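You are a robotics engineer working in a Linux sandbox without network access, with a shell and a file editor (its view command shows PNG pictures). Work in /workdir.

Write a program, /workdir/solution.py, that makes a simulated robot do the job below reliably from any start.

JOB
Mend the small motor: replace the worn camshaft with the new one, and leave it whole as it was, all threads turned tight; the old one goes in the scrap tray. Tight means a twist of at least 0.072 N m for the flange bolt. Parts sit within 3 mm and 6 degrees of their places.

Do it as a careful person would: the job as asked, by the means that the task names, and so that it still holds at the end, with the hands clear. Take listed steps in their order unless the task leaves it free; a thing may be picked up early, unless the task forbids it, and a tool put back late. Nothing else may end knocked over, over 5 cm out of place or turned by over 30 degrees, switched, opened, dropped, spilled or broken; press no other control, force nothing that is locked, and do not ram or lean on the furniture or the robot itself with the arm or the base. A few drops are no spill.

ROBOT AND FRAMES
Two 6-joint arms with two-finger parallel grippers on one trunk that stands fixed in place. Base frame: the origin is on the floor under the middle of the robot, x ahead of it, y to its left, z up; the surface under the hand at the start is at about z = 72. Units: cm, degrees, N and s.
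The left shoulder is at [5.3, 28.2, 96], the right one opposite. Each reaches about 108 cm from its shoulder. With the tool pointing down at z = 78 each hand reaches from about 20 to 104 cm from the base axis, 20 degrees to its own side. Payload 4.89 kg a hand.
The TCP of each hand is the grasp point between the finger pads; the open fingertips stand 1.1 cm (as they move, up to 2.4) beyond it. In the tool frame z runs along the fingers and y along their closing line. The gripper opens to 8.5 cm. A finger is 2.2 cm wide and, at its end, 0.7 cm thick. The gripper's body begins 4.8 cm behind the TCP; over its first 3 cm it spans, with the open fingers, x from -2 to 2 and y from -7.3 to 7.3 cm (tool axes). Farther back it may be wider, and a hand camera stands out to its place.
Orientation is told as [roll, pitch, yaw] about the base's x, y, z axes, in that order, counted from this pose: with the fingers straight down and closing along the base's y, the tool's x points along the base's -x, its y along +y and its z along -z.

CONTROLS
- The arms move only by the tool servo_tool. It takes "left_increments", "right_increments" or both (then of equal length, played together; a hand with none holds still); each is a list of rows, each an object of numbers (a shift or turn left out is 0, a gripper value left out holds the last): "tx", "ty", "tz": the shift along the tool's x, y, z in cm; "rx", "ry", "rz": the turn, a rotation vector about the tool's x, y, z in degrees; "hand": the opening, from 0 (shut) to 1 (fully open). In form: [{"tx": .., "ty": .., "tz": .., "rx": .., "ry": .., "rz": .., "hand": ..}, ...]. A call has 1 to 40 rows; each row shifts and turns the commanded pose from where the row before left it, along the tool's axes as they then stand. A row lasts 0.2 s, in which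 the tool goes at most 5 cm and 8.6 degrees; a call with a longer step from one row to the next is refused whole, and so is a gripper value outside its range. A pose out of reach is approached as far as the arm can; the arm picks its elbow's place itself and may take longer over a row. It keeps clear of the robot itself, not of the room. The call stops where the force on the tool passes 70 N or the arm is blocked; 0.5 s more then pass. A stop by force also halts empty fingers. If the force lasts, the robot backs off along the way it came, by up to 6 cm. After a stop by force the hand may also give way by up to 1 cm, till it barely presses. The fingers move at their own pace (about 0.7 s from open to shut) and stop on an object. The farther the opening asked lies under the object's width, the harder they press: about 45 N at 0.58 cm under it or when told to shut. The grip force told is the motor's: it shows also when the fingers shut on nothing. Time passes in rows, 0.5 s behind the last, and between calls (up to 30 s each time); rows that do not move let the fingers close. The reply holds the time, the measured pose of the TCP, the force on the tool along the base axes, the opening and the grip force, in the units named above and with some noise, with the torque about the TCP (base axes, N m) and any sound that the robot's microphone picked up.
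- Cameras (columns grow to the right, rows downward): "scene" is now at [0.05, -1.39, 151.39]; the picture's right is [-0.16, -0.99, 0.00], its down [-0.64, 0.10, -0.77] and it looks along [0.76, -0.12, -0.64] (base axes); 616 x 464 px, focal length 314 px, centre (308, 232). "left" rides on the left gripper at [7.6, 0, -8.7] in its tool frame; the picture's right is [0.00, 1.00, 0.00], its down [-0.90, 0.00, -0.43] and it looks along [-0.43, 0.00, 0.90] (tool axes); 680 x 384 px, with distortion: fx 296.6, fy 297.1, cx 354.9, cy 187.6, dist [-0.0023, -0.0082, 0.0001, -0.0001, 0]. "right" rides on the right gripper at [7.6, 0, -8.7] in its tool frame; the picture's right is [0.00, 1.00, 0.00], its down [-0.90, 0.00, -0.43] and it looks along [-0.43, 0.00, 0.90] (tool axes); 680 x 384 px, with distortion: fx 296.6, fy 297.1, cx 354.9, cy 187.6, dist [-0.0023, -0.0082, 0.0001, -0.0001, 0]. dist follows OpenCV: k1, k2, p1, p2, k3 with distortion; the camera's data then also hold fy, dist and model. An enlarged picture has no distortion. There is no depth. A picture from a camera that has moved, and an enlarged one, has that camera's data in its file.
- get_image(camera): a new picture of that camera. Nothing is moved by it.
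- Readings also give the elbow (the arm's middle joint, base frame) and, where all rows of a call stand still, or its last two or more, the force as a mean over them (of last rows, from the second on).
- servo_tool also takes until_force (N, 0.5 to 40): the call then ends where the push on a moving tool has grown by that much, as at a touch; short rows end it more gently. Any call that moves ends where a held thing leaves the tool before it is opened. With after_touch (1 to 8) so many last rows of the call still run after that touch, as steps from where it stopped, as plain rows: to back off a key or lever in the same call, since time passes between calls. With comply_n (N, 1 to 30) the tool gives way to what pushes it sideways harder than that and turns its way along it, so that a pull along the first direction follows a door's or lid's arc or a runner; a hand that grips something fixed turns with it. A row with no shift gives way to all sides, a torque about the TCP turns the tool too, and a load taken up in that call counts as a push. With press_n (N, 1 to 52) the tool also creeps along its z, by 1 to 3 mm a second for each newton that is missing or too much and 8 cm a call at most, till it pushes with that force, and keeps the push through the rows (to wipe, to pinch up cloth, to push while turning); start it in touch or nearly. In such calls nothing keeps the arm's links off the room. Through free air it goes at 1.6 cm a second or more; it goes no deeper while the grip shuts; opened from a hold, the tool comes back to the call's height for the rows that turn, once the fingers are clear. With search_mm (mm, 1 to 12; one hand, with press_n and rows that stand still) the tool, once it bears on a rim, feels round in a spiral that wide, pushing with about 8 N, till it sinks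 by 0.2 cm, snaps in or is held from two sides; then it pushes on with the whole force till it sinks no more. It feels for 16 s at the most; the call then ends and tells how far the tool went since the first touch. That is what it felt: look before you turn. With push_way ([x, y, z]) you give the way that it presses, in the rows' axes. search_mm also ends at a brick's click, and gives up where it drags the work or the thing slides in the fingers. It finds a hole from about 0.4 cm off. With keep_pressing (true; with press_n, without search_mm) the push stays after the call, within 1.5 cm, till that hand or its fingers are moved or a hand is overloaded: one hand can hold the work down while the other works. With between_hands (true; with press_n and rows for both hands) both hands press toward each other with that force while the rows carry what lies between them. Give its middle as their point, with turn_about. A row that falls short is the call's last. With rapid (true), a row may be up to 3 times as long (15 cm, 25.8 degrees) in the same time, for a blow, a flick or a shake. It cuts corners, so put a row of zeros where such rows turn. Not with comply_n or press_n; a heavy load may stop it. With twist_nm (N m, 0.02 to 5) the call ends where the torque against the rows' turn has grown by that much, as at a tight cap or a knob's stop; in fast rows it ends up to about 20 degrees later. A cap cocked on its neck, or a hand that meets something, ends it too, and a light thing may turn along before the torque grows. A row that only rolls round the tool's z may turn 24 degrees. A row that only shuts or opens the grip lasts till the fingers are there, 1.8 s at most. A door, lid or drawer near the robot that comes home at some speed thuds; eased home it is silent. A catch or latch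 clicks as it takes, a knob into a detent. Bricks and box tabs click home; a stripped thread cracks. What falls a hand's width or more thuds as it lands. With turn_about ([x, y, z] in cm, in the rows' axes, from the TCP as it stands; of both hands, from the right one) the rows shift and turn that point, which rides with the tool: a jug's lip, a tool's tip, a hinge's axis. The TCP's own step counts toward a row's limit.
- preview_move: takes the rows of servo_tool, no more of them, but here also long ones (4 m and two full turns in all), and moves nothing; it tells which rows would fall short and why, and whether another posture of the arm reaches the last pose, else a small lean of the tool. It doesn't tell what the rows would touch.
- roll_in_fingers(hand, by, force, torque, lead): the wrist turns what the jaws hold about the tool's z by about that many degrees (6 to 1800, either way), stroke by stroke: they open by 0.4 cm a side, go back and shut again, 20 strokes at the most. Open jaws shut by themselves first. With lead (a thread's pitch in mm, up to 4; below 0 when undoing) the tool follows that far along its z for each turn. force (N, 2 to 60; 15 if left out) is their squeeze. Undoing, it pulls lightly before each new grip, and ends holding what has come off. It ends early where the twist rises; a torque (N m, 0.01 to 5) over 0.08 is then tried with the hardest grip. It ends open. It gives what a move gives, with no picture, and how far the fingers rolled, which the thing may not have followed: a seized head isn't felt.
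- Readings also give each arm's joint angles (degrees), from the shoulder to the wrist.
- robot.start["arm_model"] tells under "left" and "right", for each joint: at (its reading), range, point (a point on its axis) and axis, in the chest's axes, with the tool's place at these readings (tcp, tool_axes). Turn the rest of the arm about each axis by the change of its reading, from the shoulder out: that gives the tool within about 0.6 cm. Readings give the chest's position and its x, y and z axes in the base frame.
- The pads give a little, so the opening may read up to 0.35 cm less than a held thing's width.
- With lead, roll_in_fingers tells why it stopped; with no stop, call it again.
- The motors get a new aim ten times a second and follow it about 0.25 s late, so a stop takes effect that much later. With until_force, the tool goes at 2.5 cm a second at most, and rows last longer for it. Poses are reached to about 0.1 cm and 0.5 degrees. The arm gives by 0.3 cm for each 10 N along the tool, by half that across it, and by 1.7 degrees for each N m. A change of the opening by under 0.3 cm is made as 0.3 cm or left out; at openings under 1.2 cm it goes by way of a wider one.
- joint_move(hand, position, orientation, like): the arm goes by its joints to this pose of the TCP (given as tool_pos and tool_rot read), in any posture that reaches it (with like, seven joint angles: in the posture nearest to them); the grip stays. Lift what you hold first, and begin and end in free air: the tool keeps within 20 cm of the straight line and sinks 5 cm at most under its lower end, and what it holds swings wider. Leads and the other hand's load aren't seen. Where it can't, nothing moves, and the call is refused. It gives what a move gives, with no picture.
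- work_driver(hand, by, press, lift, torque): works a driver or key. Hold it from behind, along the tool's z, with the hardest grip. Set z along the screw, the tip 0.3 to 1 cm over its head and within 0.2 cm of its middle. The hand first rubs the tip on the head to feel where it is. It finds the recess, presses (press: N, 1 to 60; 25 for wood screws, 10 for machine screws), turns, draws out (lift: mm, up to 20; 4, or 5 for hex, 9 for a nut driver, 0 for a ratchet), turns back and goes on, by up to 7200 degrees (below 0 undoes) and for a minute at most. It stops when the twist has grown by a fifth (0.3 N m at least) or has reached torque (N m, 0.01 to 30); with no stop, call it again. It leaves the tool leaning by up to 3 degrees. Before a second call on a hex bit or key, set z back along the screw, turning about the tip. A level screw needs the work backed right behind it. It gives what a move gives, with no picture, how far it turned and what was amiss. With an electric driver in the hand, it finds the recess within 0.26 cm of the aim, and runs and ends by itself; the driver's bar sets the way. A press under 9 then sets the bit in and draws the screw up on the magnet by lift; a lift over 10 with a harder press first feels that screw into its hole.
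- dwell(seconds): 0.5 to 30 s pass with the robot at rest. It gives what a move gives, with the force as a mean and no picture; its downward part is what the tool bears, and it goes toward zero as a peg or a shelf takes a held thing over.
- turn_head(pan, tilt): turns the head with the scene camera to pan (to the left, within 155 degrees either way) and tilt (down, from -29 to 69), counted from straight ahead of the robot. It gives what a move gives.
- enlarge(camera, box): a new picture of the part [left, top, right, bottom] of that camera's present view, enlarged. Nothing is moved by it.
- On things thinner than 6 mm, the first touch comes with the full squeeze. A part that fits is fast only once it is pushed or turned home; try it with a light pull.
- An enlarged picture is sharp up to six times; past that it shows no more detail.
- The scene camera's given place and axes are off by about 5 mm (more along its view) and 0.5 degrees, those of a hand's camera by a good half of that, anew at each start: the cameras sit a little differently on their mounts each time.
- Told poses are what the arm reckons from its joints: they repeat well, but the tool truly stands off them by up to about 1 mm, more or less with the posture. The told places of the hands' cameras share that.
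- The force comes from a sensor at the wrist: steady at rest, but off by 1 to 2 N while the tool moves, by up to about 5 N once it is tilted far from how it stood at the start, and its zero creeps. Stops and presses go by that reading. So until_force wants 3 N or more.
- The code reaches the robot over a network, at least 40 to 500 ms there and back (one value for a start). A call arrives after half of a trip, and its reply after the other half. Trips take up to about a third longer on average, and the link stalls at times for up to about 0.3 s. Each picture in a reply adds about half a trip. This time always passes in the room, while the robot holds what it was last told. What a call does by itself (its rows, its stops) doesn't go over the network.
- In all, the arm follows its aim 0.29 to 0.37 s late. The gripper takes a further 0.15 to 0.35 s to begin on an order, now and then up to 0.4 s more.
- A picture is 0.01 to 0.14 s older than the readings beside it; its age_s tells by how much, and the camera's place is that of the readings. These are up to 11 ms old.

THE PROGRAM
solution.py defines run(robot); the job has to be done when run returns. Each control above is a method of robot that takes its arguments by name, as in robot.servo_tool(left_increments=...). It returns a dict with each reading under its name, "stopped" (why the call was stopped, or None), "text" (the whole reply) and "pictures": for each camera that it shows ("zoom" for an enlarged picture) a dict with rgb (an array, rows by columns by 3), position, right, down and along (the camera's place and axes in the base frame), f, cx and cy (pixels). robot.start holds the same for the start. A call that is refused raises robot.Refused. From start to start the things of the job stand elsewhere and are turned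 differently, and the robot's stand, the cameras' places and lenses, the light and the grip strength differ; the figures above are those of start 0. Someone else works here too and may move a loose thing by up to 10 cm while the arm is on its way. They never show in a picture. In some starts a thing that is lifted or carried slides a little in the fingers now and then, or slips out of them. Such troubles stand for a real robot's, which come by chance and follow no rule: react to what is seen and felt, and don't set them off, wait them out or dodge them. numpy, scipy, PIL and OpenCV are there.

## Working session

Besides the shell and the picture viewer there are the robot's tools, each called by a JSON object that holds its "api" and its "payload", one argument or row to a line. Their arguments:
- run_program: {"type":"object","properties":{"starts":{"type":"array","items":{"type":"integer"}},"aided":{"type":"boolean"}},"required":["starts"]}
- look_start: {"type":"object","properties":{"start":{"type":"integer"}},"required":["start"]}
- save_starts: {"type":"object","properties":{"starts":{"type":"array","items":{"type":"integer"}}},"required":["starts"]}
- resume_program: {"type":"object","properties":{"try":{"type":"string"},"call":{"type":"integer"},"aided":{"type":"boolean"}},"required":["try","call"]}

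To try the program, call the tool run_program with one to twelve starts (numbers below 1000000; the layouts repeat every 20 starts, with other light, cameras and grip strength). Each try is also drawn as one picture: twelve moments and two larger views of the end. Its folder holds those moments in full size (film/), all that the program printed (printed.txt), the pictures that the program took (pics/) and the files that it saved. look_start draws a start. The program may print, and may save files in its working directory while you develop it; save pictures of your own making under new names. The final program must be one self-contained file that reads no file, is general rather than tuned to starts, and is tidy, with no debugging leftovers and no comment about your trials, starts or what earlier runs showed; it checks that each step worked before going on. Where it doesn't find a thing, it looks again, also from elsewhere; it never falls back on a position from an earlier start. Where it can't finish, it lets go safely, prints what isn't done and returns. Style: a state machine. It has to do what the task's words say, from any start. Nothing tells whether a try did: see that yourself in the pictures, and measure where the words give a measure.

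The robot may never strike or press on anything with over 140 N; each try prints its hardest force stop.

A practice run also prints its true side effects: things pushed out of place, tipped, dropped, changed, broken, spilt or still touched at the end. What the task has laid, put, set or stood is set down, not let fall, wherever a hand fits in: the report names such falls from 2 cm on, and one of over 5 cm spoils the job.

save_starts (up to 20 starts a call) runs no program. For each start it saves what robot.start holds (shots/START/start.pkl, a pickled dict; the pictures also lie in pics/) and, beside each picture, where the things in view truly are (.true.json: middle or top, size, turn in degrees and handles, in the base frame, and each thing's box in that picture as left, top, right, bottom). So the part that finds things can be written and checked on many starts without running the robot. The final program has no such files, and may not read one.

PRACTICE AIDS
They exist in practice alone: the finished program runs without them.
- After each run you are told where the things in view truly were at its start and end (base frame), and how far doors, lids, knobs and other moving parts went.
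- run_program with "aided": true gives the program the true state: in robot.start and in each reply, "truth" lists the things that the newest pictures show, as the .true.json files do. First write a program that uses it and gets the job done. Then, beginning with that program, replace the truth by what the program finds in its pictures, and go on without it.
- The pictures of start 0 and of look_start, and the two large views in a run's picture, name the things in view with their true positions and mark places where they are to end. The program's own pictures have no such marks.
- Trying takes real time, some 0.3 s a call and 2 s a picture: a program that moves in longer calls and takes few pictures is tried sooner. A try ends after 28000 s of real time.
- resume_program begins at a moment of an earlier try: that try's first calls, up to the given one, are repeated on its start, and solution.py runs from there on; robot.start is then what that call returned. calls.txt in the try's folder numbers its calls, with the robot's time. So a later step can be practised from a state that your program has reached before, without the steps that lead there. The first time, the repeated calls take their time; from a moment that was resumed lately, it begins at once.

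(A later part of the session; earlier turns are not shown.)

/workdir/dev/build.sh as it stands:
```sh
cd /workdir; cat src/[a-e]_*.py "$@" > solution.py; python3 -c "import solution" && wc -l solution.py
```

```bash
cd /workdir; cat src/c_parts.py src/d_hand.py
```

```text
# ------------------------------------------------------------------ the parts
# The motor's frame, which the cover shares, lies on the crank's axis in the cover's top face.
# A camshaft's lies in the top face of its gear, with x toward the red dot; the others' on top.

BOLT_HEADS = [(7.68, -4.23, 1.0), (-7.55, 6.66, 1.0), (-3.78, -10.11, 1.0), (5.77, 8.09, 1.0)]
WALL_OUTSIDE = [(7.15, 6.44), (5.61, 7.56), (-5.65, 7.55), (-7.0, 6.37), (-7.0, -5.94),
                (-3.55, -9.55), (2.25, -9.8), (7.14, -4.03)]
WALL_INSIDE = [(6.49, 6.05), (5.2, 6.94), (-4.95, 6.95), (-6.44, 5.44), (-6.42, -5.69),
               (-3.28, -8.98), (1.99, -9.2), (6.53, -3.79)]
CYLINDER = [(0.5, -9.8), (3.7, -15.5), (5.2, -16.2), (10.0, -12.3), (10.9, -9.8), (7.1, -4.5)]
DOWELS = [(7.8, 1.8), (-7.5, -6.2)]
CAM_SEAT = (-1.21, -4.82, -3.17)
COLLAR_SEAT = 0.89      # over the gear's face
CRANK_TOP = 4.4
MOTOR_HEIGHT = 14.1     # of the cover's face over the board
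BOARD_HEIGHT = 1.5
TRAY_HEIGHT = 3.2       # of its rim over the board
THREAD_LENGTH = 0.75
THREAD_PITCH = 0.125
FINGER_WIDTH = 2.2

COVER_MODEL = [
    (np.vstack([polygon(WALL_OUTSIDE, 0, 0.6), ring((*CAM_SEAT[:2], 0.61), 1.25, 12),
                fanned(polygon([(3, -0.14), (6, -0.14), (6, 0.14), (3, 0.14)], 0.15, 0.9),
                       (3.9, 50.1, 96.2, 186.4, -50.8))]), ANY),
    (np.vstack([ring((0, 0, 1.44), 1.77, 40), ring((-3.82, 4.22, 0.99), 1.14, 28)]), DARK)]
CASE_MODEL = [
    (np.vstack([ring((x, y, -2.8), 0.94, 12) for x, y, _ in BOLT_HEADS]
               + [ring((0, 0, CRANK_TOP), 0.8, 12)]), ANY),
    (np.vstack([polygon(WALL_OUTSIDE, -2.8, 0.6), polygon(WALL_INSIDE, -2.8, 0.6)]), DARK)]
BOLT_MODEL = [
    (np.vstack([polygon([0.68 * toward(angle)[:2] for angle in range(0, 360, 60)], 0, 0.1),
                ring((0, 0, -0.79), 0.85, 24)]), ANY)]
COLLAR_MODEL = [(np.vstack([ring((0, 0, 0), 1.19), ring((0, 0, 0), 0.75)]), ANY)]
COPPER_RING = [(ring((0, 0, -0.2), 1.22), YELLOW), (ring((0, 0, -0.2), 0.66, 20), -YELLOW)]
TRAY_MODEL = [(polygon([(8.4, -7.3), (8.4, 7.3), (-8.4, 7.3), (-8.4, -7.3)], 0, 0.8), RED)]
CRANK_DOT = [(ring((0, 0, -0.08), 0.22), RED)]
BOARD_EDGE = path([(-9.3, -39, -MOTOR_HEIGHT), (-9.3, 33, -MOTOR_HEIGHT)], 0.8)
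MOTOR_SKYLINE = np.vstack([BOARD_EDGE, polygon(CYLINDER, -3, 0.8),
                           *(ring((*dowel, -2.5), 1, 8) for dowel in DOWELS),
                           *(outline for outline, _ in CASE_MODEL)])

SHAFT_END = ring((0, 0, 3.15), 0.65, 24)
SHAFT_SIDES = path([(0, 0, 0.3), (0, 0, 3.1), (0, 0, 0.3)], 0.14, girth=0.7)
GEAR_RIM = ring((0, 0, -0.5), 2.75, 48, girth=0.6)
TOOTH = np.vstack([path([(3.05, -0.16, 0), (3.38, -0.05, 0)], 1),
                   path([(3.38, 0.05, 0), (3.05, 0.16, 0)], 1)])
CAM_DOT = [(ring((2.09, 0, -0.1), 0.39), RED)]
CAM_BODY = [(np.vstack([SHAFT_END, SHAFT_SIDES, GEAR_RIM]), ANY)]
CAM_MODEL = CAM_DOT + [
    (np.vstack([fanned(TOOTH, (np.arange(44) + 0.5) * 360 / 44), ring((0, 0, -0.02), 2.72, 40),
                ring((0, 0, 3.28), 0.54, 24), ring((0, 0, 3.07), 0.7, 24), SHAFT_SIDES]), ANY)]
STEEL_IN_GEAR = [(np.vstack([SHAFT_END, SHAFT_SIDES])[::2], -YELLOW), (GEAR_RIM, ANY)]
CAM_SKYLINE = np.vstack([SHAFT_END, ring((0, 0, 0), 3.4)])
YELLOW_GEAR = [(SHAFT_END, ANY), (GEAR_RIM, YELLOW)]


@dataclass(frozen=True, eq=False)
class Part:
    name: str
    radius: float           # what a picture of it has to show
    hover: float            # height of the fingertips over it for a close look
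    least: float            # score from which it counts as seen
    passes: list            # (model, grain, yaws) from coarse to fine
    sketch: dict = None     # how to search for it when it has gone astray
    topples: bool = False   # whether it can come to rest aslant
    width: float = 0.0      # between the fingers
    opening: float = 8.5    # of the fingers round it
    depth: float = 0.0      # of the fingertips under its origin, in the grip
    turns: tuple = tuple(range(0, 360, 30))     # yaws of the hand on it; the first is the best
    pitches: tuple = (0,)   # leans of the hand on it, about the line in which the fingers close
    top: float = 0.0        # its height over its origin
    foot: float = 0.0       # its origin's height over what it stands on
    carry: float = 0.0      # its height over the motor's origin on the way
    lead: float = 0.0       # height over its seat from which it is felt in
    push: float = 0.0       # N, to seat it
    play: float = 180.0     # how far it may be turned in its seat

    def grasps(self):
        """The poses, in its own frame, in which a hand can hold it."""
        bite = min(FINGER_WIDTH / 2, self.top + self.depth - 0.15)
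        for yaw, pitch in product(self.turns, self.pitches):
            rotation = turn(yaw * UP) @ turn([0, pitch, 0])
            contact = [np.sign(pitch) * (FINGER_WIDTH / 2 - bite), 0, bite]     # on the pads
            height = bite * np.abs(rotation[2]).sum() - self.depth
            yield framed(height * UP - rotation @ contact, rotation)

    def is_square(self, grasp):
        return slant(grasp) < 3 and abs(wrap(grasp[3] - self.turns[0], 180)) < 5

    def is_home(self, place, seat):
        return (apart(place, seat) < 0.2 and -0.4 < place[2] - seat[2] < 0.25 and not slant(place)
                and abs(wrap(place[3] - seat[3])) <= self.play)


CASE = Part('open case', radius=12, hover=8.5, least=0.5,
            passes=[(CASE_MODEL, 0.1, spread(4.5, 1.5))])
BOLT = Part('bolt', radius=2.5, hover=3.5, least=0.42,
            passes=[(BOLT_MODEL, 0.07, spread(30, 10)), (BOLT_MODEL, 0.03, spread(9, 3))],
            width=1.2, opening=2.1, depth=0.6)
COVER = Part('cover', radius=12, hover=9.5, least=0.42,
             passes=[(COVER_MODEL, 0.2, spread(9, 3)), (COVER_MODEL, 0.08, spread(2, 1))],
             sketch=dict(model=COVER_MODEL, grain=0.4, yaws=spread(42, 6), lifts=range(0, 15, 2),
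                         tilts=leans(45, 15)),
             topples=True, width=4.8, opening=5.7, depth=-0.1, turns=(12,),
             top=2.4, foot=2.8, carry=9.8, lead=8.8, push=14, play=1.5)
COLLAR = Part('collar', radius=3.5, hover=5, least=0.45,
              passes=[(COLLAR_MODEL, 0.07, [0]), (COLLAR_MODEL, 0.035, [0])],
              sketch=dict(model=COPPER_RING, grain=0.12, lifts=(-0.7, 0.7, 11.7)),
              width=2.4, opening=3.6, depth=0.7, pitches=(0, -15, 15, -30, 30),
              foot=0.6, carry=6.2, lead=4.2, push=5)
WORN = Part('worn camshaft', radius=6, hover=7.5, least=0.3,
            passes=[(CAM_BODY, 0.18, [0]), (CAM_BODY + CAM_DOT, 0.12, spread(179, 5)),
                    (CAM_MODEL, 0.035, spread(13.5, 1.5))],
            sketch=dict(model=STEEL_IN_GEAR, grain=0.2, lifts=range(-4, 9), tilts=leans(66, 13)),
            topples=True, width=1.4, opening=2.6, depth=-0.8, pitches=(0, -20, 20, 40, 60),
            top=3.3, foot=6.33, carry=6.5, lead=5, push=6, play=3)
NEW = replace(WORN, name='new camshaft')


def refine(views, part, place, sway):
    """A rough place of a part made exact, and its score; sway is how far its lean may be off."""
    def layout(x):
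        return [(view, placed(outline, x), cue) for view in views for outline, cue in model]

    span = 2.0
    for model, grain, yaws in part.passes:
        lifts, tilts = spread(min(span, 1.2), 4 * grain), leans(1.5 * span * sway, 10)
        place, _ = search(views, model, place, span, grain, yaws, lifts, tilts)
        place = fit(layout, place, [0.5, 0.5, 0.5, 10 * (len(yaws) > 1), sway, sway],
                    grain * np.array([3, 2.2, 1.7, 1.3]))
        span = 3.5 * grain
    return search(views, model, place, 0, grain)


def locate(views, part, guess):
    """The place of a part that lies within about 2 cm of the guess, and how well it shows."""
    if part.topples:
        guess, score = refine(views, part, guess, 5)
        if slant(guess) > 5:
            return guess, score
    return refine(views, part, posed(guess, guess[3]), 0)


def finger_model(gap):
    """The pale strips on the sides of the fully open fingers, in the tool's frame."""
    strips, ends = [], []
    for side in (1, -1):
        inner, outer = side * (gap / 2 + 0.184), side * (gap / 2 + 0.712)
        corners = [(inner, 0.746), (inner, -2.67), (outer, -2.67), (outer, -0.75)]
        strips.append(path([(1.095, y, z) for y, z in corners[::side]], 0.1))
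        ends.append(path([(1.095, inner, 0.746), (1.095, outer, 0.746)], 0.07))
    return [(np.vstack(strips), -DARK), (np.vstack(ends), ANY)]


def calibrate_mount(views, fingers, motor):
    """A hand camera's mount, the motor's place and its score, from views of cover and fingers.

    fingers holds the finger model for each view, in the base frame.
    """
    middle = posed(fingers[0][0][0].mean(0))
    model = [(moved(outline, np.eye(3), -middle[:3]), cue) for outline, cue in fingers[0]]
    seen, _ = search([views[0].remount(np.zeros(6))], model, middle, 1.2, 0.04,
                     lifts=spread(1.4, 0.15))
    mount = np.r_[views[0].told_axes @ (middle - seen)[:3], 0, 0, 0]
    views = [view.remount(mount) for view in views]
    motor, _ = search(views, COVER_MODEL, motor, 4, 0.15, spread(4.5, 1.5), spread(3, 0.5))

    def layout(x):
        cover = [(placed(outline, posed(x, x[3])), cue) for outline, cue in COVER_MODEL]
        return [(view.remount(x[4:]), *piece)
                for view, hand in zip(views, fingers) for piece in cover + hand]

    x = fit(layout, np.r_[motor[:4], mount], [1, 1, 1, 3] + [0.3] * 6, (0.3, 0.2, 0.15, 0.1, 0.1))
    motor, mount = posed(x, x[3]), x[4:]
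    return (mount, *search([view.remount(mount) for view in views], COVER_MODEL, motor, 0, 0.08))


def clutter(view, place, radius):
    """The share of a level square that shows strong edges."""
    image, seen = view.plan(place, int(radius / 0.3), 0.3)
    edges = np.linalg.norm(np.gradient(image, axis=(0, 1)), axis=(0, 3)) > 0.15
    return np.mean(edges | ~seen)


def tray_filling(view, tray):
    """The share of the tray's inside that is not red."""
    redness = view.plan(tray, 30, 0.2)[0] @ RED[0]
    return np.mean(redness < 0.6 * np.median(redness))


# ------------------------------------------------------------------ the robot

FINGERS_DOWN = np.diag([-1.0, 1.0, -1.0])
FULL_GAP = 8.5
FINGERTIP = 2.4         # beyond the TCP
WRIST_LIMIT = 170
ARM_SPAN = 81.3         # from shoulder to wrist, with the elbow still a little bent
STILL = [{}, {}]
HAND_BOXES = np.array([[(-1.1, -2.8, 0), (1.1, 2.8, 6)],        # fingers
                       [(-2, -7.3, 5.5), (2, 7.3, 12)],         # knuckles
                       [(-3.8, -3.8, 11), (5.3, 3.8, 31)],      # body
                       [(-10, -1.5, 11), (0, 1.5, 15)]])        # camera


def room(pose, obstacles):
    """How far a hand in a pose stays from the nearest of some points; below 0 if it meets one."""
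    points = ((obstacles - pose[:3]) @ attitude(pose))[:, None]
    return np.maximum(HAND_BOXES[:, 0] - points, points - HAND_BOXES[:, 1]).max(-1).min()


class Trouble(Exception):
    """A step did not work."""


class Stuck(Trouble):
    """A part does not follow a pull."""


class Lost(Trouble):
    """A part is nowhere within reach."""


class Rig:
    """The robot, its latest readings and its cameras."""

    def __init__(self, robot):
        self.robot, self.reading = robot, robot.start

    def call(self, control, **arguments):
        self.reading = getattr(self.robot, control)(**arguments)

    def picture(self, camera, mount):
        return View(self.robot.get_image(camera=camera)['pictures'][camera], mount)

    def close_up(self, camera, mount, whole, point, radius):
        """A new picture of what lies round a point; whole is the camera's full view."""
        half = np.maximum(radius * whole.scale(point) / whole.size[1], 1 / 12) * whole.size
        if half[1] > 0.4 * whole.size[1]:
            return self.picture(camera, mount)
        middle = np.clip(whole.project(point[:3]), half, whole.size - half)
        box = [int(edge) for edge in np.r_[middle - half, middle + half]]
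        return View(self.robot.enlarge(camera=camera, box=box)['pictures']['zoom'], mount)

    def gaze(self, point, radius):
        """Turn the head to a point and take a picture of what lies round it."""
        sight = point[:3] - self.robot.start['pictures']['scene']['position']
        tilt = np.degrees(np.arctan2(-sight[2], np.hypot(*sight[:2])))
        self.call('turn_head', pan=float(bearing(sight)), tilt=float(min(tilt, 68)))
        mount = np.zeros(6)
        return self.close_up('scene', mount, self.picture('scene', mount), point, radius)


class Hand:
    """One arm with its gripper and camera."""

    def __init__(self, rig, side):
        self.rig, self.side = rig, side
        self.sign = 1 if side == 'left' else -1
        self.shoulder = np.array([6.0, 42.0 * self.sign, 96.0])
        self.rest = posed([55, 38 * self.sign, 104])
        self.mount = np.zeros(6)
        self.load = None    # the part that it holds
        self.grasp = None   # its pose in that part's frame
        self.lens = View(rig.reading['pictures'][side], self.mount)     # kept in the tool's frame
        self.lens.eye = (self.lens.eye - self.read('tool_pos')) @ self.axes
        self.lens.axes = self.lens.axes @ self.axes

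    def read(self, name):
        return np.array(self.rig.reading[f'{self.side}_{name}'], float)

    @property
    def axes(self):
        told = Rotation.from_euler('xyz', self.read('tool_rot'), degrees=True)
        return told.as_matrix() @ FINGERS_DOWN

    @property
    def wrist(self):
        return self.sign * self.read('joint angles')[6]

    @property
    def pose(self):
        pose = backed(framed(self.read('tool_pos'), self.axes @ FINGERS_DOWN), -FINGERTIP)
        rough = self.wrist - self.sign * self.read('joint angles')[0]
        pose[3] = rough + wrap(pose[3] - rough)
        return pose

    def heading(self, point):
        """The yaw at which the wrist is in the middle of its range, over a point."""
        offset = np.arcsin(13.3 / max(apart(point, self.shoulder), 13.3))
        return bearing(point[:2] - self.shoulder[:2]) + self.sign * np.degrees(offset)

    def stretch(self, pose):
        """How far the wrist is from the shoulder in a pose."""
        flange = at(pose, 26.6 * UP)
        ahead = toward(self.heading(flange))
        wrist = flange - 10 * unit(np.cross(np.cross(UP, ahead), attitude(pose)[:, 2]))
        return np.hypot((wrist - self.shoulder) @ ahead, wrist[2] - self.shoulder[2])

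    def pose_at(self, point, yaw):
        """The pose with the fingertips at a point, as upright as the arm's reach allows."""
        for angle in np.arange(0, 30, 0.25):
            pose = posed(point, yaw, angle * toward(self.heading(point) - 90))
            if self.stretch(pose) < ARM_SPAN:
                break
        return pose

    def reaches(self, place):
        return apart(place, self.shoulder) > 30 and slant(self.pose_at(raised(place, 12), 0)) < 12

    def play(self, rows, **limits):
        """Run rows; tells whether one of the limits ended them."""
        for first in range(0, len(rows), 40):
            batch = {f'{self.side}_increments': rows[first:first + 40]}
            self.rig.call('servo_tool', **batch, **limits)
            stopped = self.rig.reading['stopped']
            if self.load and ('left the tool' in str(stopped) or not self.holds(self.load)):
                raise Trouble(f'the {self.load.name} slipped out of the fingers')
            if stopped and not limits:
                raise Trouble(f'the {self.side} hand was stopped: {stopped}')
            if stopped:
                return True
        return False

    def move(self, pose, gap=None, pace=3.5, touch=None):
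        """Go straight to a pose, pace cm a row; with touch (N), tells whether it met something."""
        start, heading = self.pose, self.heading(pose)
        way = pose - start
        way[3] = heading + np.clip(wrap(pose[3] - heading), -WRIST_LIMIT, WRIST_LIMIT) - start[3]
        shares = np.ones(int(max(np.linalg.norm(way[:3]) / pace, np.linalg.norm(way[3:]) / 8)) + 1)
        if len(shares) > 1 and not touch:
            shares = np.r_[0.3, 0.7, shares[1:], 0.6, 0.25]
        position, axes, rows = self.read('tool_pos'), self.axes, []
        for share in np.cumsum(shares) / shares.sum():
            step = start + share * way
            next_position, next_axes = at(step, FINGERTIP * UP), attitude(step) @ FINGERS_DOWN
            row = np.r_[(next_position - position) @ axes,
                        Rotation.from_matrix(axes.T @ next_axes).as_rotvec(degrees=True)]
            rows.append(dict(zip(('tx', 'ty', 'tz', 'rx', 'ry', 'rz'), row.tolist())))
            position, axes = next_position, next_axes
        if gap is not None:
            rows[0]['hand'] = gap / FULL_GAP
        return self.play(rows, **({'until_force': touch} if touch else {}))

    def approach(self, pose, pace=0.5, touch=8):
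        """Go slowly to a pose; nothing is to be touched on the way."""
        if self.move(pose, pace=pace, touch=touch):
            raise Trouble(f'something is in the way of the {self.side} hand')

    def rise(self, z):
        """Go straight up to a level, unless already there."""
        if self.pose[2] < z - 0.3:
            if slant(self.pose) > 10:
                self.move(levelled(self.pose, z))
            self.move(self.pose_at(levelled(self.pose, z), self.pose[3]))

    def settle(self, pose):
        """Take up what a move has fallen short of a pose."""
        for _ in range(2):
            miss = self.pose - pose
            if np.linalg.norm(miss[:3]) > 0.08 or np.linalg.norm(wrap(miss[3:])) > 0.7:
                self.move(pose)

    def grip(self, gap):
        self.play([{'hand': gap / FULL_GAP}])

    def holds(self, part):
        return abs(self.read('finger_gap') - part.width) < 0.3 and self.read('grasp_force') > 5

    def spin(self, angle, rise=0.0, pace=24, **limits):
        """Roll anticlockwise, as seen from above."""
        count = int(abs(angle) / pace) + 1
        row = {'rz': float(-angle / count), 'tz': float(-rise / count)}
        return self.play([row] * count, **limits)

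    def look(self, point, radius):
        self.play(STILL)
        local = (point[:3] - self.read('tool_pos')) @ self.axes
        return self.rig.close_up(self.side, self.mount, self.lens, local, radius)


class Spanner:
    """A hand that turns a bolt by the flats of its head, stroke by stroke."""

    STROKE_END = 150
    TIGHT = 0.15        # N m; twice what is asked, to stand clear of the sensor's noise

    def __init__(self, hand, head):
        self.hand = hand
        self.pose = levelled(hand.pose_at(raised(head, 0.6), head[3]), head[2] - BOLT.depth)
        self.pose[3] = hand.pose[3] + wrap(head[3] - hand.pose[3], 60)
        self.turned = 0.0
        self.idle_twist = 0.0
        hand.move(raised(self.pose, 1.3), gap=BOLT.opening)
        hand.settle(raised(self.pose, 1.3))
        hand.approach(self.pose, pace=0.25, touch=5)

    def stroke(self, angle, pace=24, **limits):
        """Take a fresh grip and turn by up to angle; tells whether a limit ended the stroke."""
        hand, way = self.hand, np.sign(angle)
        back = -way * 60 * ((WRIST_LIMIT - 8 + way * hand.wrist) // 60)
        hand.grip(BOLT.opening)
        hand.spin(back)
        self.pose[3] += back
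        hand.settle(self.pose)
        self.idle_twist = hand.read('wrist_torque')[2]
        hand.grip(0)
        if not hand.holds(BOLT):
            raise Trouble('the fingers have missed the bolt')
        angle = way * min(abs(angle), self.STROKE_END - way * hand.wrist)
        stopped = hand.spin(angle, angle / 360 * THREAD_PITCH, pace, **limits)
        self.follow()
        return stopped

    def follow(self):
        angle = self.hand.pose[3] - self.pose[3]
        self.pose[2:4] += angle / 360 * THREAD_PITCH, angle
        self.turned += angle

    def run(self, angle, **limits):
        """Turn on by angle in quick strokes, or till a limit ends one."""
        goal = self.turned + angle
        for _ in range(int(abs(angle) / 240) + 1):
            if abs(goal - self.turned) < 20 or self.stroke(goal - self.turned, **limits):
                return

    def is_free(self):
        """Whether the gripped bolt follows a light pull."""
        self.hand.play([{'tz': -0.3}] + STILL)
        pull = -self.hand.read('force')[2]
        self.hand.play([{'tz': 0.3}])
        return pull < 2.5

    def is_tight(self):
        """Whether the gripped bolt, turned on in small steps, comes to bear the full twist."""
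        twists = [0.0]
        for _ in range(12):
            self.hand.play([{'rz': 2.0}] + 2 * STILL)
            self.follow()
            twists.append(self.hand.read('wrist_torque')[2] - self.idle_twist)
            if np.mean(twists[-2:]) > self.TIGHT:
                return True
        return False

    def let_go(self):
        self.hand.grip(BOLT.opening)
        self.hand.move(raised(self.pose, 1.5))
```

```bash
cd /workdir; cat src/e_job.py
```

```text
# ------------------------------------------------------------------ the job

BENCH_HEIGHT = 72
BENCH = -MOTOR_HEIGHT - BOARD_HEIGHT    # in the motor's frame, like the spots to park parts on
PARKING_SPOTS = {COVER: [(1.7, 22.5, -MOTOR_HEIGHT), (-20, 20, BENCH)],
                 COLLAR: [(-21, -8, BENCH), (-21, 0, BENCH)],
                 WORN: [(-17, -30, BENCH), (-25, -30, BENCH)],
                 NEW: [(-17, -20, BENCH), (-25, -20, BENCH)]}
ATTEMPTS = 8


class State(Enum):
    """The steps in their order; each is done by the method of Repair that bears its name."""
    SURVEY = 'find the motor, the new camshaft and the scrap tray'
    CALIBRATE = 'measure the motor with the hand cameras'
    UNDO_BOLT = 'undo the bolts'
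    REMOVE_COVER = 'take off the cover'
    REMOVE_COLLAR = 'take off the thrust collar'
    SCRAP_WORN = 'lay the worn camshaft in the scrap tray'
    FIT_NEW = 'fit the new camshaft'
    FIT_COLLAR = 'put the thrust collar back'
    FIT_COVER = 'put the cover back'
    TIGHTEN_BOLT = 'tighten the bolts'
    WITHDRAW = 'take the hands clear'


class Repair:
    """The state machine, with what is known of the workplace."""

    def __init__(self, robot):
        self.rig = Rig(robot)
        self.troubles = (Trouble, robot.Refused)
        self.left, self.right = Hand(self.rig, 'left'), Hand(self.rig, 'right')
        self.motor = posed([0, 0, BENCH_HEIGHT - BENCH])
        self.tray = None
        self.parking = {}
        self.places = defaultdict(list)     # where each part may be, the likeliest first
        self.falls = {}                     # where a part has left the fingers
        self.tried = []                     # yaws of the grips tried since one last held
        self.bolts = []                     # still to be undone, or to be tightened

    def run(self):
        state, failures = State.SURVEY, Counter()
        while state:
            try:
                state = getattr(self, state.name.lower())()
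            except self.troubles as trouble:
                print(f'Trying to {state.value}: {trouble}.')
                failures[state] += 1
                self.attempt(self.free_hands)
                if failures[state] >= ATTEMPTS or isinstance(trouble, Lost):
                    return self.give_up(state)
                if state is State.REMOVE_COVER and isinstance(trouble, Stuck):
                    state, self.bolts = State.UNDO_BOLT, list(BOLT_HEADS)
        print('The motor is mended.')

    def attempt(self, action, *arguments):
        try:
            action(*arguments)
        except self.troubles as trouble:
            print(f'Making safe: {trouble}.')

    def give_up(self, state):
        self.attempt(self.withdraw)
        steps = [step.value for step in State]
        print(f'Not done: {"; ".join(steps[steps.index(state.value):-1]) or state.value}.')

    # ---- states

    def survey(self):
        self.withdraw()
        for x, y in ((75, 0), (75, 35), (75, -35), (45, 0), (100, 0)):
            guess = posed([x, y, BENCH_HEIGHT - BENCH])
            view = self.rig.gaze(guess, 25)
            guess, _ = search([view], COVER_MODEL, guess, 22, 0.3, spread(179, 4))
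            view = self.rig.gaze(guess, 12)
            self.motor, score = search([view], COVER_MODEL, guess, 2, 0.15, spread(5, 1))
            if score > 0.44:
                break
        else:
            raise Trouble('the motor is not to be seen')
        board = levelled(self.motor, self.board)
        view = self.rig.gaze(board, 33)
        self.find_tray(view, raised(board, TRAY_HEIGHT), 40, 0.6, spread(89, 4))
        self.places[NEW] = [search([view], YELLOW_GEAR, raised(board, NEW.foot), 35, 0.3)[0]]
        for part, spots in PARKING_SPOTS.items():
            spots = [compose(self.motor, posed(spot)) for spot in spots]
            crowding = [max(clutter(view, spot, 0.7 * part.radius), 0.1) for spot in spots]
            self.parking[part] = raised(spots[np.argmin(crowding)], part.foot)
        return State.CALIBRATE

    def calibrate(self):
        for hand in (self.right, self.left):
            views, fingers = [], []
            for swing, offset in ((0, (0, 0, 14)), (110, (2, 2, 9.5)), (-110, (2, -3, 9.5))):
                point = self.motor[:3] + offset
                self.travel(hand, point, hand.heading(point) + swing)
                views.append(hand.look(self.motor, 20))
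                fingers.append([(moved(outline, hand.axes, hand.read('tool_pos')), cue)
                                for outline, cue in finger_model(hand.read('finger_gap'))])
            mount, motor, score = calibrate_mount(views, fingers, self.motor)
            if score < 0.5:
                raise Trouble(f'the {hand.side} camera does not show the motor clearly')
            self.places[NEW][0][:2] += (motor - self.motor)[:2]
            hand.mount, self.motor = mount, motor
        self.bolts = list(BOLT_HEADS)
        return State.UNDO_BOLT

    def undo_bolt(self):
        head, rise = self.next_bolt()
        spanner = Spanner(self.left, head)
        spanner.run(360 * max(THREAD_LENGTH - rise, 0) / THREAD_PITCH + 180)
        for _ in range(5):
            if spanner.is_free():
                break
            spanner.stroke(300)
        else:
            raise Trouble('a bolt does not come free')
        spanner.let_go()
        self.bolts.pop(0)
        return State.UNDO_BOLT if self.bolts else State.REMOVE_COVER

    def remove_cover(self):
        self.expect(COVER, self.motor, likeliest=False)
        self.take(self.left, COVER, self.find(self.left, COVER))
        self.park(self.left)
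        return State.REMOVE_COLLAR

    def remove_collar(self):
        self.motor = self.measure(self.right, CASE, self.motor)
        self.expect(COLLAR, raised(self.cam_seat, COLLAR_SEAT), likeliest=False)
        self.take(self.right, COLLAR, self.find(self.right, COLLAR))
        self.park(self.right)
        return State.SCRAP_WORN

    def scrap_worn(self):
        hand = self.right
        self.find_tray(self.overlook(hand, self.tray), self.tray, 12, 0.3, spread(30, 3))
        self.expect(WORN, self.cam_seat, likeliest=False)
        self.take(hand, WORN, self.find(hand, WORN))

        # The camshaft is tipped away from the motor till it lies on its gear and foot.
        aside = toward(self.tray[3] + 90)
        aside *= np.sign(aside @ (self.tray - self.motor)[:3])
        pitch = -np.degrees(np.arcsin(attitude(hand.grasp)[2, 0]))
        lying = posed(self.tray[:3] + 2.8 * aside + 1.7 * UP, bearing(aside) + 180 * (pitch > 5),
                      (55 - abs(pitch)) * np.cross(UP, aside))
        self.expect(WORN, compose(lying, inverse(hand.grasp)))
        self.lift(hand)
        hand.move(hand.pose_at([self.tray[0] - 6, self.tray[1], hand.pose[2]], 0), pace=2)
        hand.move(raised(lying, 11), pace=2)
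        hand.move(raised(lying, 2.5), pace=2)
        self.lower(hand, 4)
        self.release(hand)
        hand.move(backed(hand.pose, 4), gap=3.5, pace=1.5)
        hand.move(raised(hand.pose, 8))
        if tray_filling(self.overlook(hand, self.tray), self.tray) < 0.04:
            raise Trouble('the worn camshaft is not in the tray')
        return State.FIT_NEW

    def fit_new(self):
        hand = self.right
        self.motor = self.measure(hand, CASE, self.motor)
        seat = self.cam_seat
        mark = levelled(self.motor, seat[2])
        for swing in (0, 25, -25):
            self.travel(hand, levelled(seat, self.clearance + 2), seat[3] + swing)
            dot, score = search([hand.look(mark, 4)], CRANK_DOT, mark, 2, 0.03)
            if score > 0.7:
                break
        else:
            raise Trouble('the red dot on the crank gear is not to be seen')
        self.install(hand, NEW, posed(seat, bearing(dot - seat)))
        return State.FIT_COLLAR

    def fit_collar(self):
        seat = raised(self.cam_seat, COLLAR_SEAT)
        seat[:2] = self.measure(self.right, NEW, self.cam_seat)[:2]
        self.install(self.right, COLLAR, seat)
        return State.FIT_COVER

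    def fit_cover(self):
        if COVER not in self.falls and apart(self.places[COVER][0], self.motor) > CASE.radius:
            self.motor = self.measure(self.left, CASE, self.motor)
        self.motor = self.install(self.left, COVER, self.motor)
        self.bolts = list(BOLT_HEADS)
        return State.TIGHTEN_BOLT

    def tighten_bolt(self):
        head, rise = self.next_bolt()
        spanner = Spanner(self.left, head)
        free_run = np.clip(rise - 0.05, 0, THREAD_LENGTH - 0.04)
        spanner.run(-360 * free_run / THREAD_PITCH, twist_nm=0.14)
        for _ in range(5):
            if spanner.stroke(-300, pace=4, twist_nm=0.08) and spanner.is_tight():
                break
        else:
            raise Trouble('a bolt does not get tight')
        spanner.let_go()
        if self.next_bolt()[1] > 0.2:
            raise Trouble('a bolt has jammed short of its seat')
        self.bolts.pop(0)
        return State.TIGHTEN_BOLT if self.bolts else State.WITHDRAW

    def withdraw(self):
        for hand in (self.left, self.right):
            self.send_home(hand)

    # ---- where things are

    @property
    def board(self):
        return self.motor[2] - MOTOR_HEIGHT

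    @property
    def clearance(self):
        """The height at which empty fingers pass over the motor."""
        return self.motor[2] + CRANK_TOP + 1

    @property
    def cam_seat(self):
        point = at(self.motor, CAM_SEAT)
        return posed(point, bearing(self.motor[:3] - point))

    def spares(self, part):
        """The new camshaft's place, as long as it stands by while another part is wanted."""
        place = self.places[NEW][0]
        return [place] if part is not NEW and apart(place, self.motor) > CASE.radius else []

    def obstacles(self, part):
        """Points on the sides of what may stand in the way of a hand that goes for a part."""
        tops = [placed(MOTOR_SKYLINE, self.motor), placed(TRAY_MODEL[0][0], self.tray)]
        tops += [placed(CAM_SKYLINE, spare) for spare in self.spares(part)]
        return np.vstack([np.vstack(tops)[:, :3] - drop * UP for drop in range(16)])

    def expect(self, part, place, likeliest=True):
        others = [known for known in self.places[part] if apart(known, place) > 1]
        self.places[part] = [place] + others if likeliest else others + [place]

    def find_tray(self, view, guess, span, grain, yaws):
        tray, score = search([view], TRAY_MODEL, guess, span, grain, yaws)
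        if score < 0.7:
            raise Trouble('the scrap tray is not to be seen')
        self.tray = tray

    def overlook(self, hand, place, swing=0):
        """A wide picture from high over a place."""
        yaw = hand.heading(place) + swing
        self.travel(hand, levelled(place, self.clearance + 7)[:3] - 3 * toward(yaw), yaw)
        return hand.look(place, 30)

    def two_views(self, hand, part, guess, z):
        """Two pictures of the top of a part's likely place, with the fingertips at level z."""
        yaw = bearing(-attitude(guess)[:, 2]) if slant(guess) > 20 else hand.heading(guess)
        views = []
        for swing in (-50, 50):
            self.travel(hand, levelled(guess, z), yaw + swing, max(part.opening, 0.7 * part.radius))
            views.append(hand.look(guess, part.radius))
        return views

    def inspect(self, hand, part, guess):
        """The place of a part near the guess, from a close look; None if it is not there."""
        obstacles = self.obstacles(part)
        for _ in range(3):
            z = guess[2] + part.hover
            if np.any((apart(obstacles.T, guess) < 10) & (obstacles[:, 2] > z - 1)):
                z = max(z, self.clearance)
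            place, score = locate(self.two_views(hand, part, guess, z), part, guess)
            if score < part.least:
                break
            if apart(place, guess) < 1.2 and slant(place - guess) < 3:
                return place
            guess = place
        return None

    def measure(self, hand, part, guess):
        place = self.inspect(hand, part, guess)
        if place is None:
            raise Trouble(f'the {part.name} is not to be seen where it should be')
        return place

    def is_decoy(self, part, place):
        """Whether what looks like a part at a place would be a camshaft that is not wanted."""
        return (any(apart(place, spare) < 3 for spare in self.spares(part))
                or part is NEW and apart(place, self.tray) < 8)

    def candidates(self, hand, part, views, centre, span):
        """The places round a centre where the views show most of a part's likeness."""
        floor = self.board - BOARD_HEIGHT / 2
        centre = posed(levelled(centre, floor + part.foot), self.motor[3])
        for place, _ in matches(views, guess=centre, span=span, **part.sketch):
            if hand.reaches(place) and not self.is_decoy(part, place):
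                yield place

    def sightings(self, hand, part):
        """Whatever proves to be a part, seen from safely high up, outward from its last place."""
        last = levelled(self.falls.get(part, self.places[part][0]), self.board)
        shifts = sorted(product(spread(18, 18), repeat=2), key=np.linalg.norm)
        centres = filter(hand.reaches, (last + posed([x, y, 0]) for x, y in shifts))
        checked = []
        for centre, swing in product(centres, (0, 120, -120)):
            overview = self.overlook(hand, centre, swing)
            for spot in islice(self.candidates(hand, part, [overview], centre, 14), 3):
                if all(apart(spot, other) > 1.5 or slant(spot - other) > 30 for other in checked):
                    checked.append(spot)
                    views = self.two_views(hand, part, spot, self.clearance + 5)
                    guess = next(self.candidates(hand, part, views, spot, 3.5), spot)
                    place, score = locate(views, part, guess)
                    if score > 0.9 * part.least:
                        yield place

    def find(self, hand, part):
        known = [place for place in self.places[part]
                 if apart(place, self.falls.get(part, place)) < 8]
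        for guess in chain(known, self.sightings(hand, part)):
            place = self.inspect(hand, part, guess)
            if place is not None and not self.is_decoy(part, place):
                self.falls.pop(part, None)
                self.expect(part, place)
                return place
        raise Lost(f'the {part.name} is not to be found')

    def next_bolt(self):
        """The head of the bolt whose turn it is, and how far it stands over its seat."""
        seat = posed(at(self.motor, self.bolts[0]))
        head = self.measure(self.left, BOLT, seat)
        return head, head[2] - seat[2]

    # ---- moving and handling

    def send_home(self, hand):
        if np.linalg.norm((hand.pose - hand.rest)[:3]) > 2:
            hand.rise(self.clearance + 2)
            hand.move(hand.rest)

    def travel(self, hand, point, yaw, gap=FULL_GAP):
        """Take an empty hand to a point, over the motor and with the other hand out of the way."""
        self.send_home(self.right if hand is self.left else self.left)
        if np.linalg.norm(hand.pose[:3] - point[:3]) < 2:
            hand.move(hand.pose_at(point, yaw), gap)
            return
        hand.rise(self.clearance)
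        hand.move(hand.pose_at(levelled(point, max(point[2], self.clearance)), yaw), gap)
        if point[2] < self.clearance:
            hand.approach(hand.pose_at(point, yaw))

    def strain(self, hand, pose, obstacles):
        """How awkward a pose is, by its slant, the turn of the wrist, the reach and the room."""
        way = (pose, backed(pose, 3.5))
        return (slant(pose) ** 2 / 30 + (wrap(pose[3] - hand.heading(pose)) / 80) ** 4
                + 100 * max(0, *(hand.stretch(step) - ARM_SPAN for step in way))
                + 150 * max(0, *(0.8 - room(step, obstacles) for step in way)))

    def best_grip(self, hand, part, place):
        """The hand's pose to take a part: as square and easy as may be, and unlike those tried."""
        def cost(grasp):
            pose = compose(place, grasp)
            return (self.strain(hand, pose, obstacles) + slant(grasp) ** 2 / 60
                    + 25 * (not part.is_square(grasp))
                    + sum(80 * np.cos(np.radians(pose[3] - yaw)) ** 4 for yaw in self.tried))

        obstacles = self.obstacles(part)
        return compose(place, min(part.grasps(), key=cost))

    def take(self, hand, part, place):
        """Grip a part and ease it off its rest."""
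        pose = self.best_grip(hand, part, place)
        ready = backed(pose, part.depth + part.top + 1)
        hand.move(levelled(ready, hand.pose[2]), gap=part.opening)
        self.tried.append(pose[3])
        hand.approach(ready)
        hand.settle(ready)
        model, grain, _ = part.passes[-1]
        _, score = search([hand.look(place, part.radius)], model, place, 0.25, grain)
        if score < 0.75 * part.least:
            self.tried.clear()
            raise Trouble(f'the {part.name} is no longer where it was')
        hand.approach(backed(pose, 0.5), pace=0.4, touch=5)
        if hand.move(pose, pace=0.08, touch=3):
            hand.move(levelled(pose, hand.pose[2] + 0.02))
        hand.grip(0)
        if not hand.holds(part):
            raise Trouble(f'the fingers have missed the {part.name}')
        self.tried.clear()
        pose[2:] = hand.pose[2:]
        hand.load, hand.grasp = part, compose(inverse(place), pose)
        if hand.move(compose(raised(backed(place, 1), 2), hand.grasp), pace=0.25, touch=15):
            hand.move(pose, pace=0.25, touch=15)
            self.release(hand)
            raise Stuck(f'the {part.name} does not come up')

    def take_squarely(self, hand, part, place):
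        """Take a part so that it can be fitted; one that lies awkwardly is first stood aside."""
        for _ in range(3):
            self.take(hand, part, place)
            if part.is_square(hand.grasp) and not slant(place):
                return
            self.park(hand)
            place = self.find(hand, part)
        raise Trouble(f'the {part.name} cannot be taken squarely')

    def lift(self, hand):
        part = hand.load
        z = max(hand.pose[2], self.motor[2] + part.carry - part.depth)
        hand.move(levelled(hand.pose, z), pace=1.5)

    def carry(self, hand, place, height):
        """Bring the held part to a height over a place.  Returns the pose that puts it there."""
        pose = compose(place, hand.grasp)
        self.expect(hand.load, place)
        self.lift(hand)
        hand.move(levelled(pose, max(hand.pose[2], pose[2] + height)), pace=2)
        hand.move(raised(pose, height), pace=2)
        return pose

    def release(self, hand):
        part, hand.load = hand.load, None
        hand.grip(part.opening)

    def park(self, hand):
        """Stand the held part on its parking spot, turned as suits the hand."""
        part, obstacles = hand.load, self.obstacles(hand.load)
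        spots = [posed(self.parking[part], self.motor[3] + yaw - part.turns[0])
                 for yaw in part.turns]
        spot = min(spots, key=lambda spot: self.strain(hand, compose(spot, hand.grasp), obstacles))
        self.carry(hand, spot, 2)
        if part is NEW:
            self.plumb(hand, raised(spot, 2))
        self.lower(hand, 4)
        self.release(hand)
        self.places[part] = [spot]
        hand.move(raised(hand.pose, part.depth + part.top + 2), pace=1.5)

    def plumb(self, hand, place):
        """Bring the held part upright by sight; it may have swung between the fingers."""
        part = hand.load
        for _ in range(3):
            seen, score = refine([hand.look(place, part.radius)], part, place, 5)
            if score < 0.75 * part.least or slant(seen) < 2:
                return
            hand.grasp = compose(inverse(posed(seen, place[3], seen[4:])), hand.pose)
            hand.move(compose(place, hand.grasp), pace=1)

    def lower(self, hand, most):
        """Let the held part down till something bears it."""
        if not hand.move(raised(hand.pose, -most), pace=0.15, touch=3.5):
            raise Trouble(f'nothing bears the {hand.load.name}')

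    def held_place(self, hand):
        """Where the held part is seen; it may have slid down between the fingers."""
        guess = compose(hand.pose, inverse(hand.grasp))
        model, grain, _ = hand.load.passes[-1]
        view = hand.look(guess, hand.load.radius)
        return search([view], model, guess, 0.09, grain, spread(2, 1), spread(1, 0.08) - 0.6)[0]

    def feel_in(self, hand, seat):
        """Lower the held part into its seat, feeling round where it sticks, and let it go."""
        part = hand.load
        pose = self.carry(hand, seat, part.lead)
        hand.settle(raised(pose, part.lead))
        for _ in range(4):
            hand.move(raised(pose, -0.8), pace=0.2, touch=part.push)
            if self.held_place(hand)[2] < seat[2] + 0.35:
                break
            hand.play(STILL, press_n=part.push + 3, search_mm=3)
            hand.play([{'rz': angle} for angle in (1, 1, -1, -1, -1, -1, 1, 1)], press_n=part.push)
            pose[:2] = hand.pose[:2]
        else:
            raise Trouble(f'the {part.name} does not go into its seat')
        self.release(hand)
        hand.move(levelled(hand.pose, self.clearance), pace=1.5)

    def install(self, hand, part, seat):
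        """Put a part in its seat.  Returns the place where it is then seen."""
        place = self.find(hand, part)
        try:
            self.take_squarely(hand, part, place)
            self.feel_in(hand, seat)
        except Stuck:
            if not part.is_home(place, seat):
                raise
        place = self.measure(hand, part, seat)
        self.places[part] = [place]
        if not part.is_home(place, seat):
            raise Trouble(f'the {part.name} is not home in its seat')
        return place

    def free_hands(self):
        """After a trouble: set down what is still held, note where a lost part fell, and open."""
        self.rig.call('dwell', seconds=1.5)
        for hand in (self.left, self.right):
            if hand.load and hand.holds(hand.load):
                self.attempt(self.park, hand)
            if hand.load and hand.holds(hand.load):
                self.attempt(self.lower, hand, hand.pose[2] - BENCH_HEIGHT)
            if hand.load:
                self.falls[hand.load] = posed(hand.pose)
                self.release(hand)
            elif hand.read('grasp_force') > 5:
                hand.grip(min(float(hand.read('finger_gap')) + 1, FULL_GAP))


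def run(robot):
    Repair(robot).run()
```

```bash
cd /workdir; sh dev/build.sh; mkdir -p dev/v016; cp src/*.py dev/v016/; df -h /workdir | tail -1; cat dev/stat.py
```

```text
1260 solution.py
/dev/vda        252G  1.7G   80G   2% /
import sys,glob,re,numpy as np,collections
np.set_printoptions(precision=2,suppress=True)
D=collections.defaultdict(list); odd=collections.Counter()
for run in sys.argv[1:]:
  for f in sorted(glob.glob(f'/workdir/runs/{run}_start*/log.txt')):
    st=''; s=f.split('/')[-2]
    for l in open(f):
        if '] == ' in l: st=l.split()[-1]
        m=re.match(r'\[\d+\] (LOCATE [a-z ]+?|SEARCH \w+) \[.*score ([\d.-]+) ?(?:err\[([^\]]*)\])?',l)
        if m: D[st,m[1]].append((float(m[2]),np.array(m[3].split(),float) if m[3] else None,s))
        for k in ('sound','leant','out of reach','blocked','hardest','search_mm','heard','thud','crack'):
            if k in l: odd[s,st,k]+=1
for k,v in D.items():
    sc=np.array([x[0] for x in v]); e=np.array([x[1] for x in v if x[1] is not None and x[0]>0.2])
    print(f'{k[0]:13s} {k[1]:22s} n={len(v):3d} {np.sort(sc)[:3]} med {np.median(sc):.2f}', *(('mean',e.mean(0),'max',abs(e).max(0)) if len(e) else ()))
print(dict(odd))
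```

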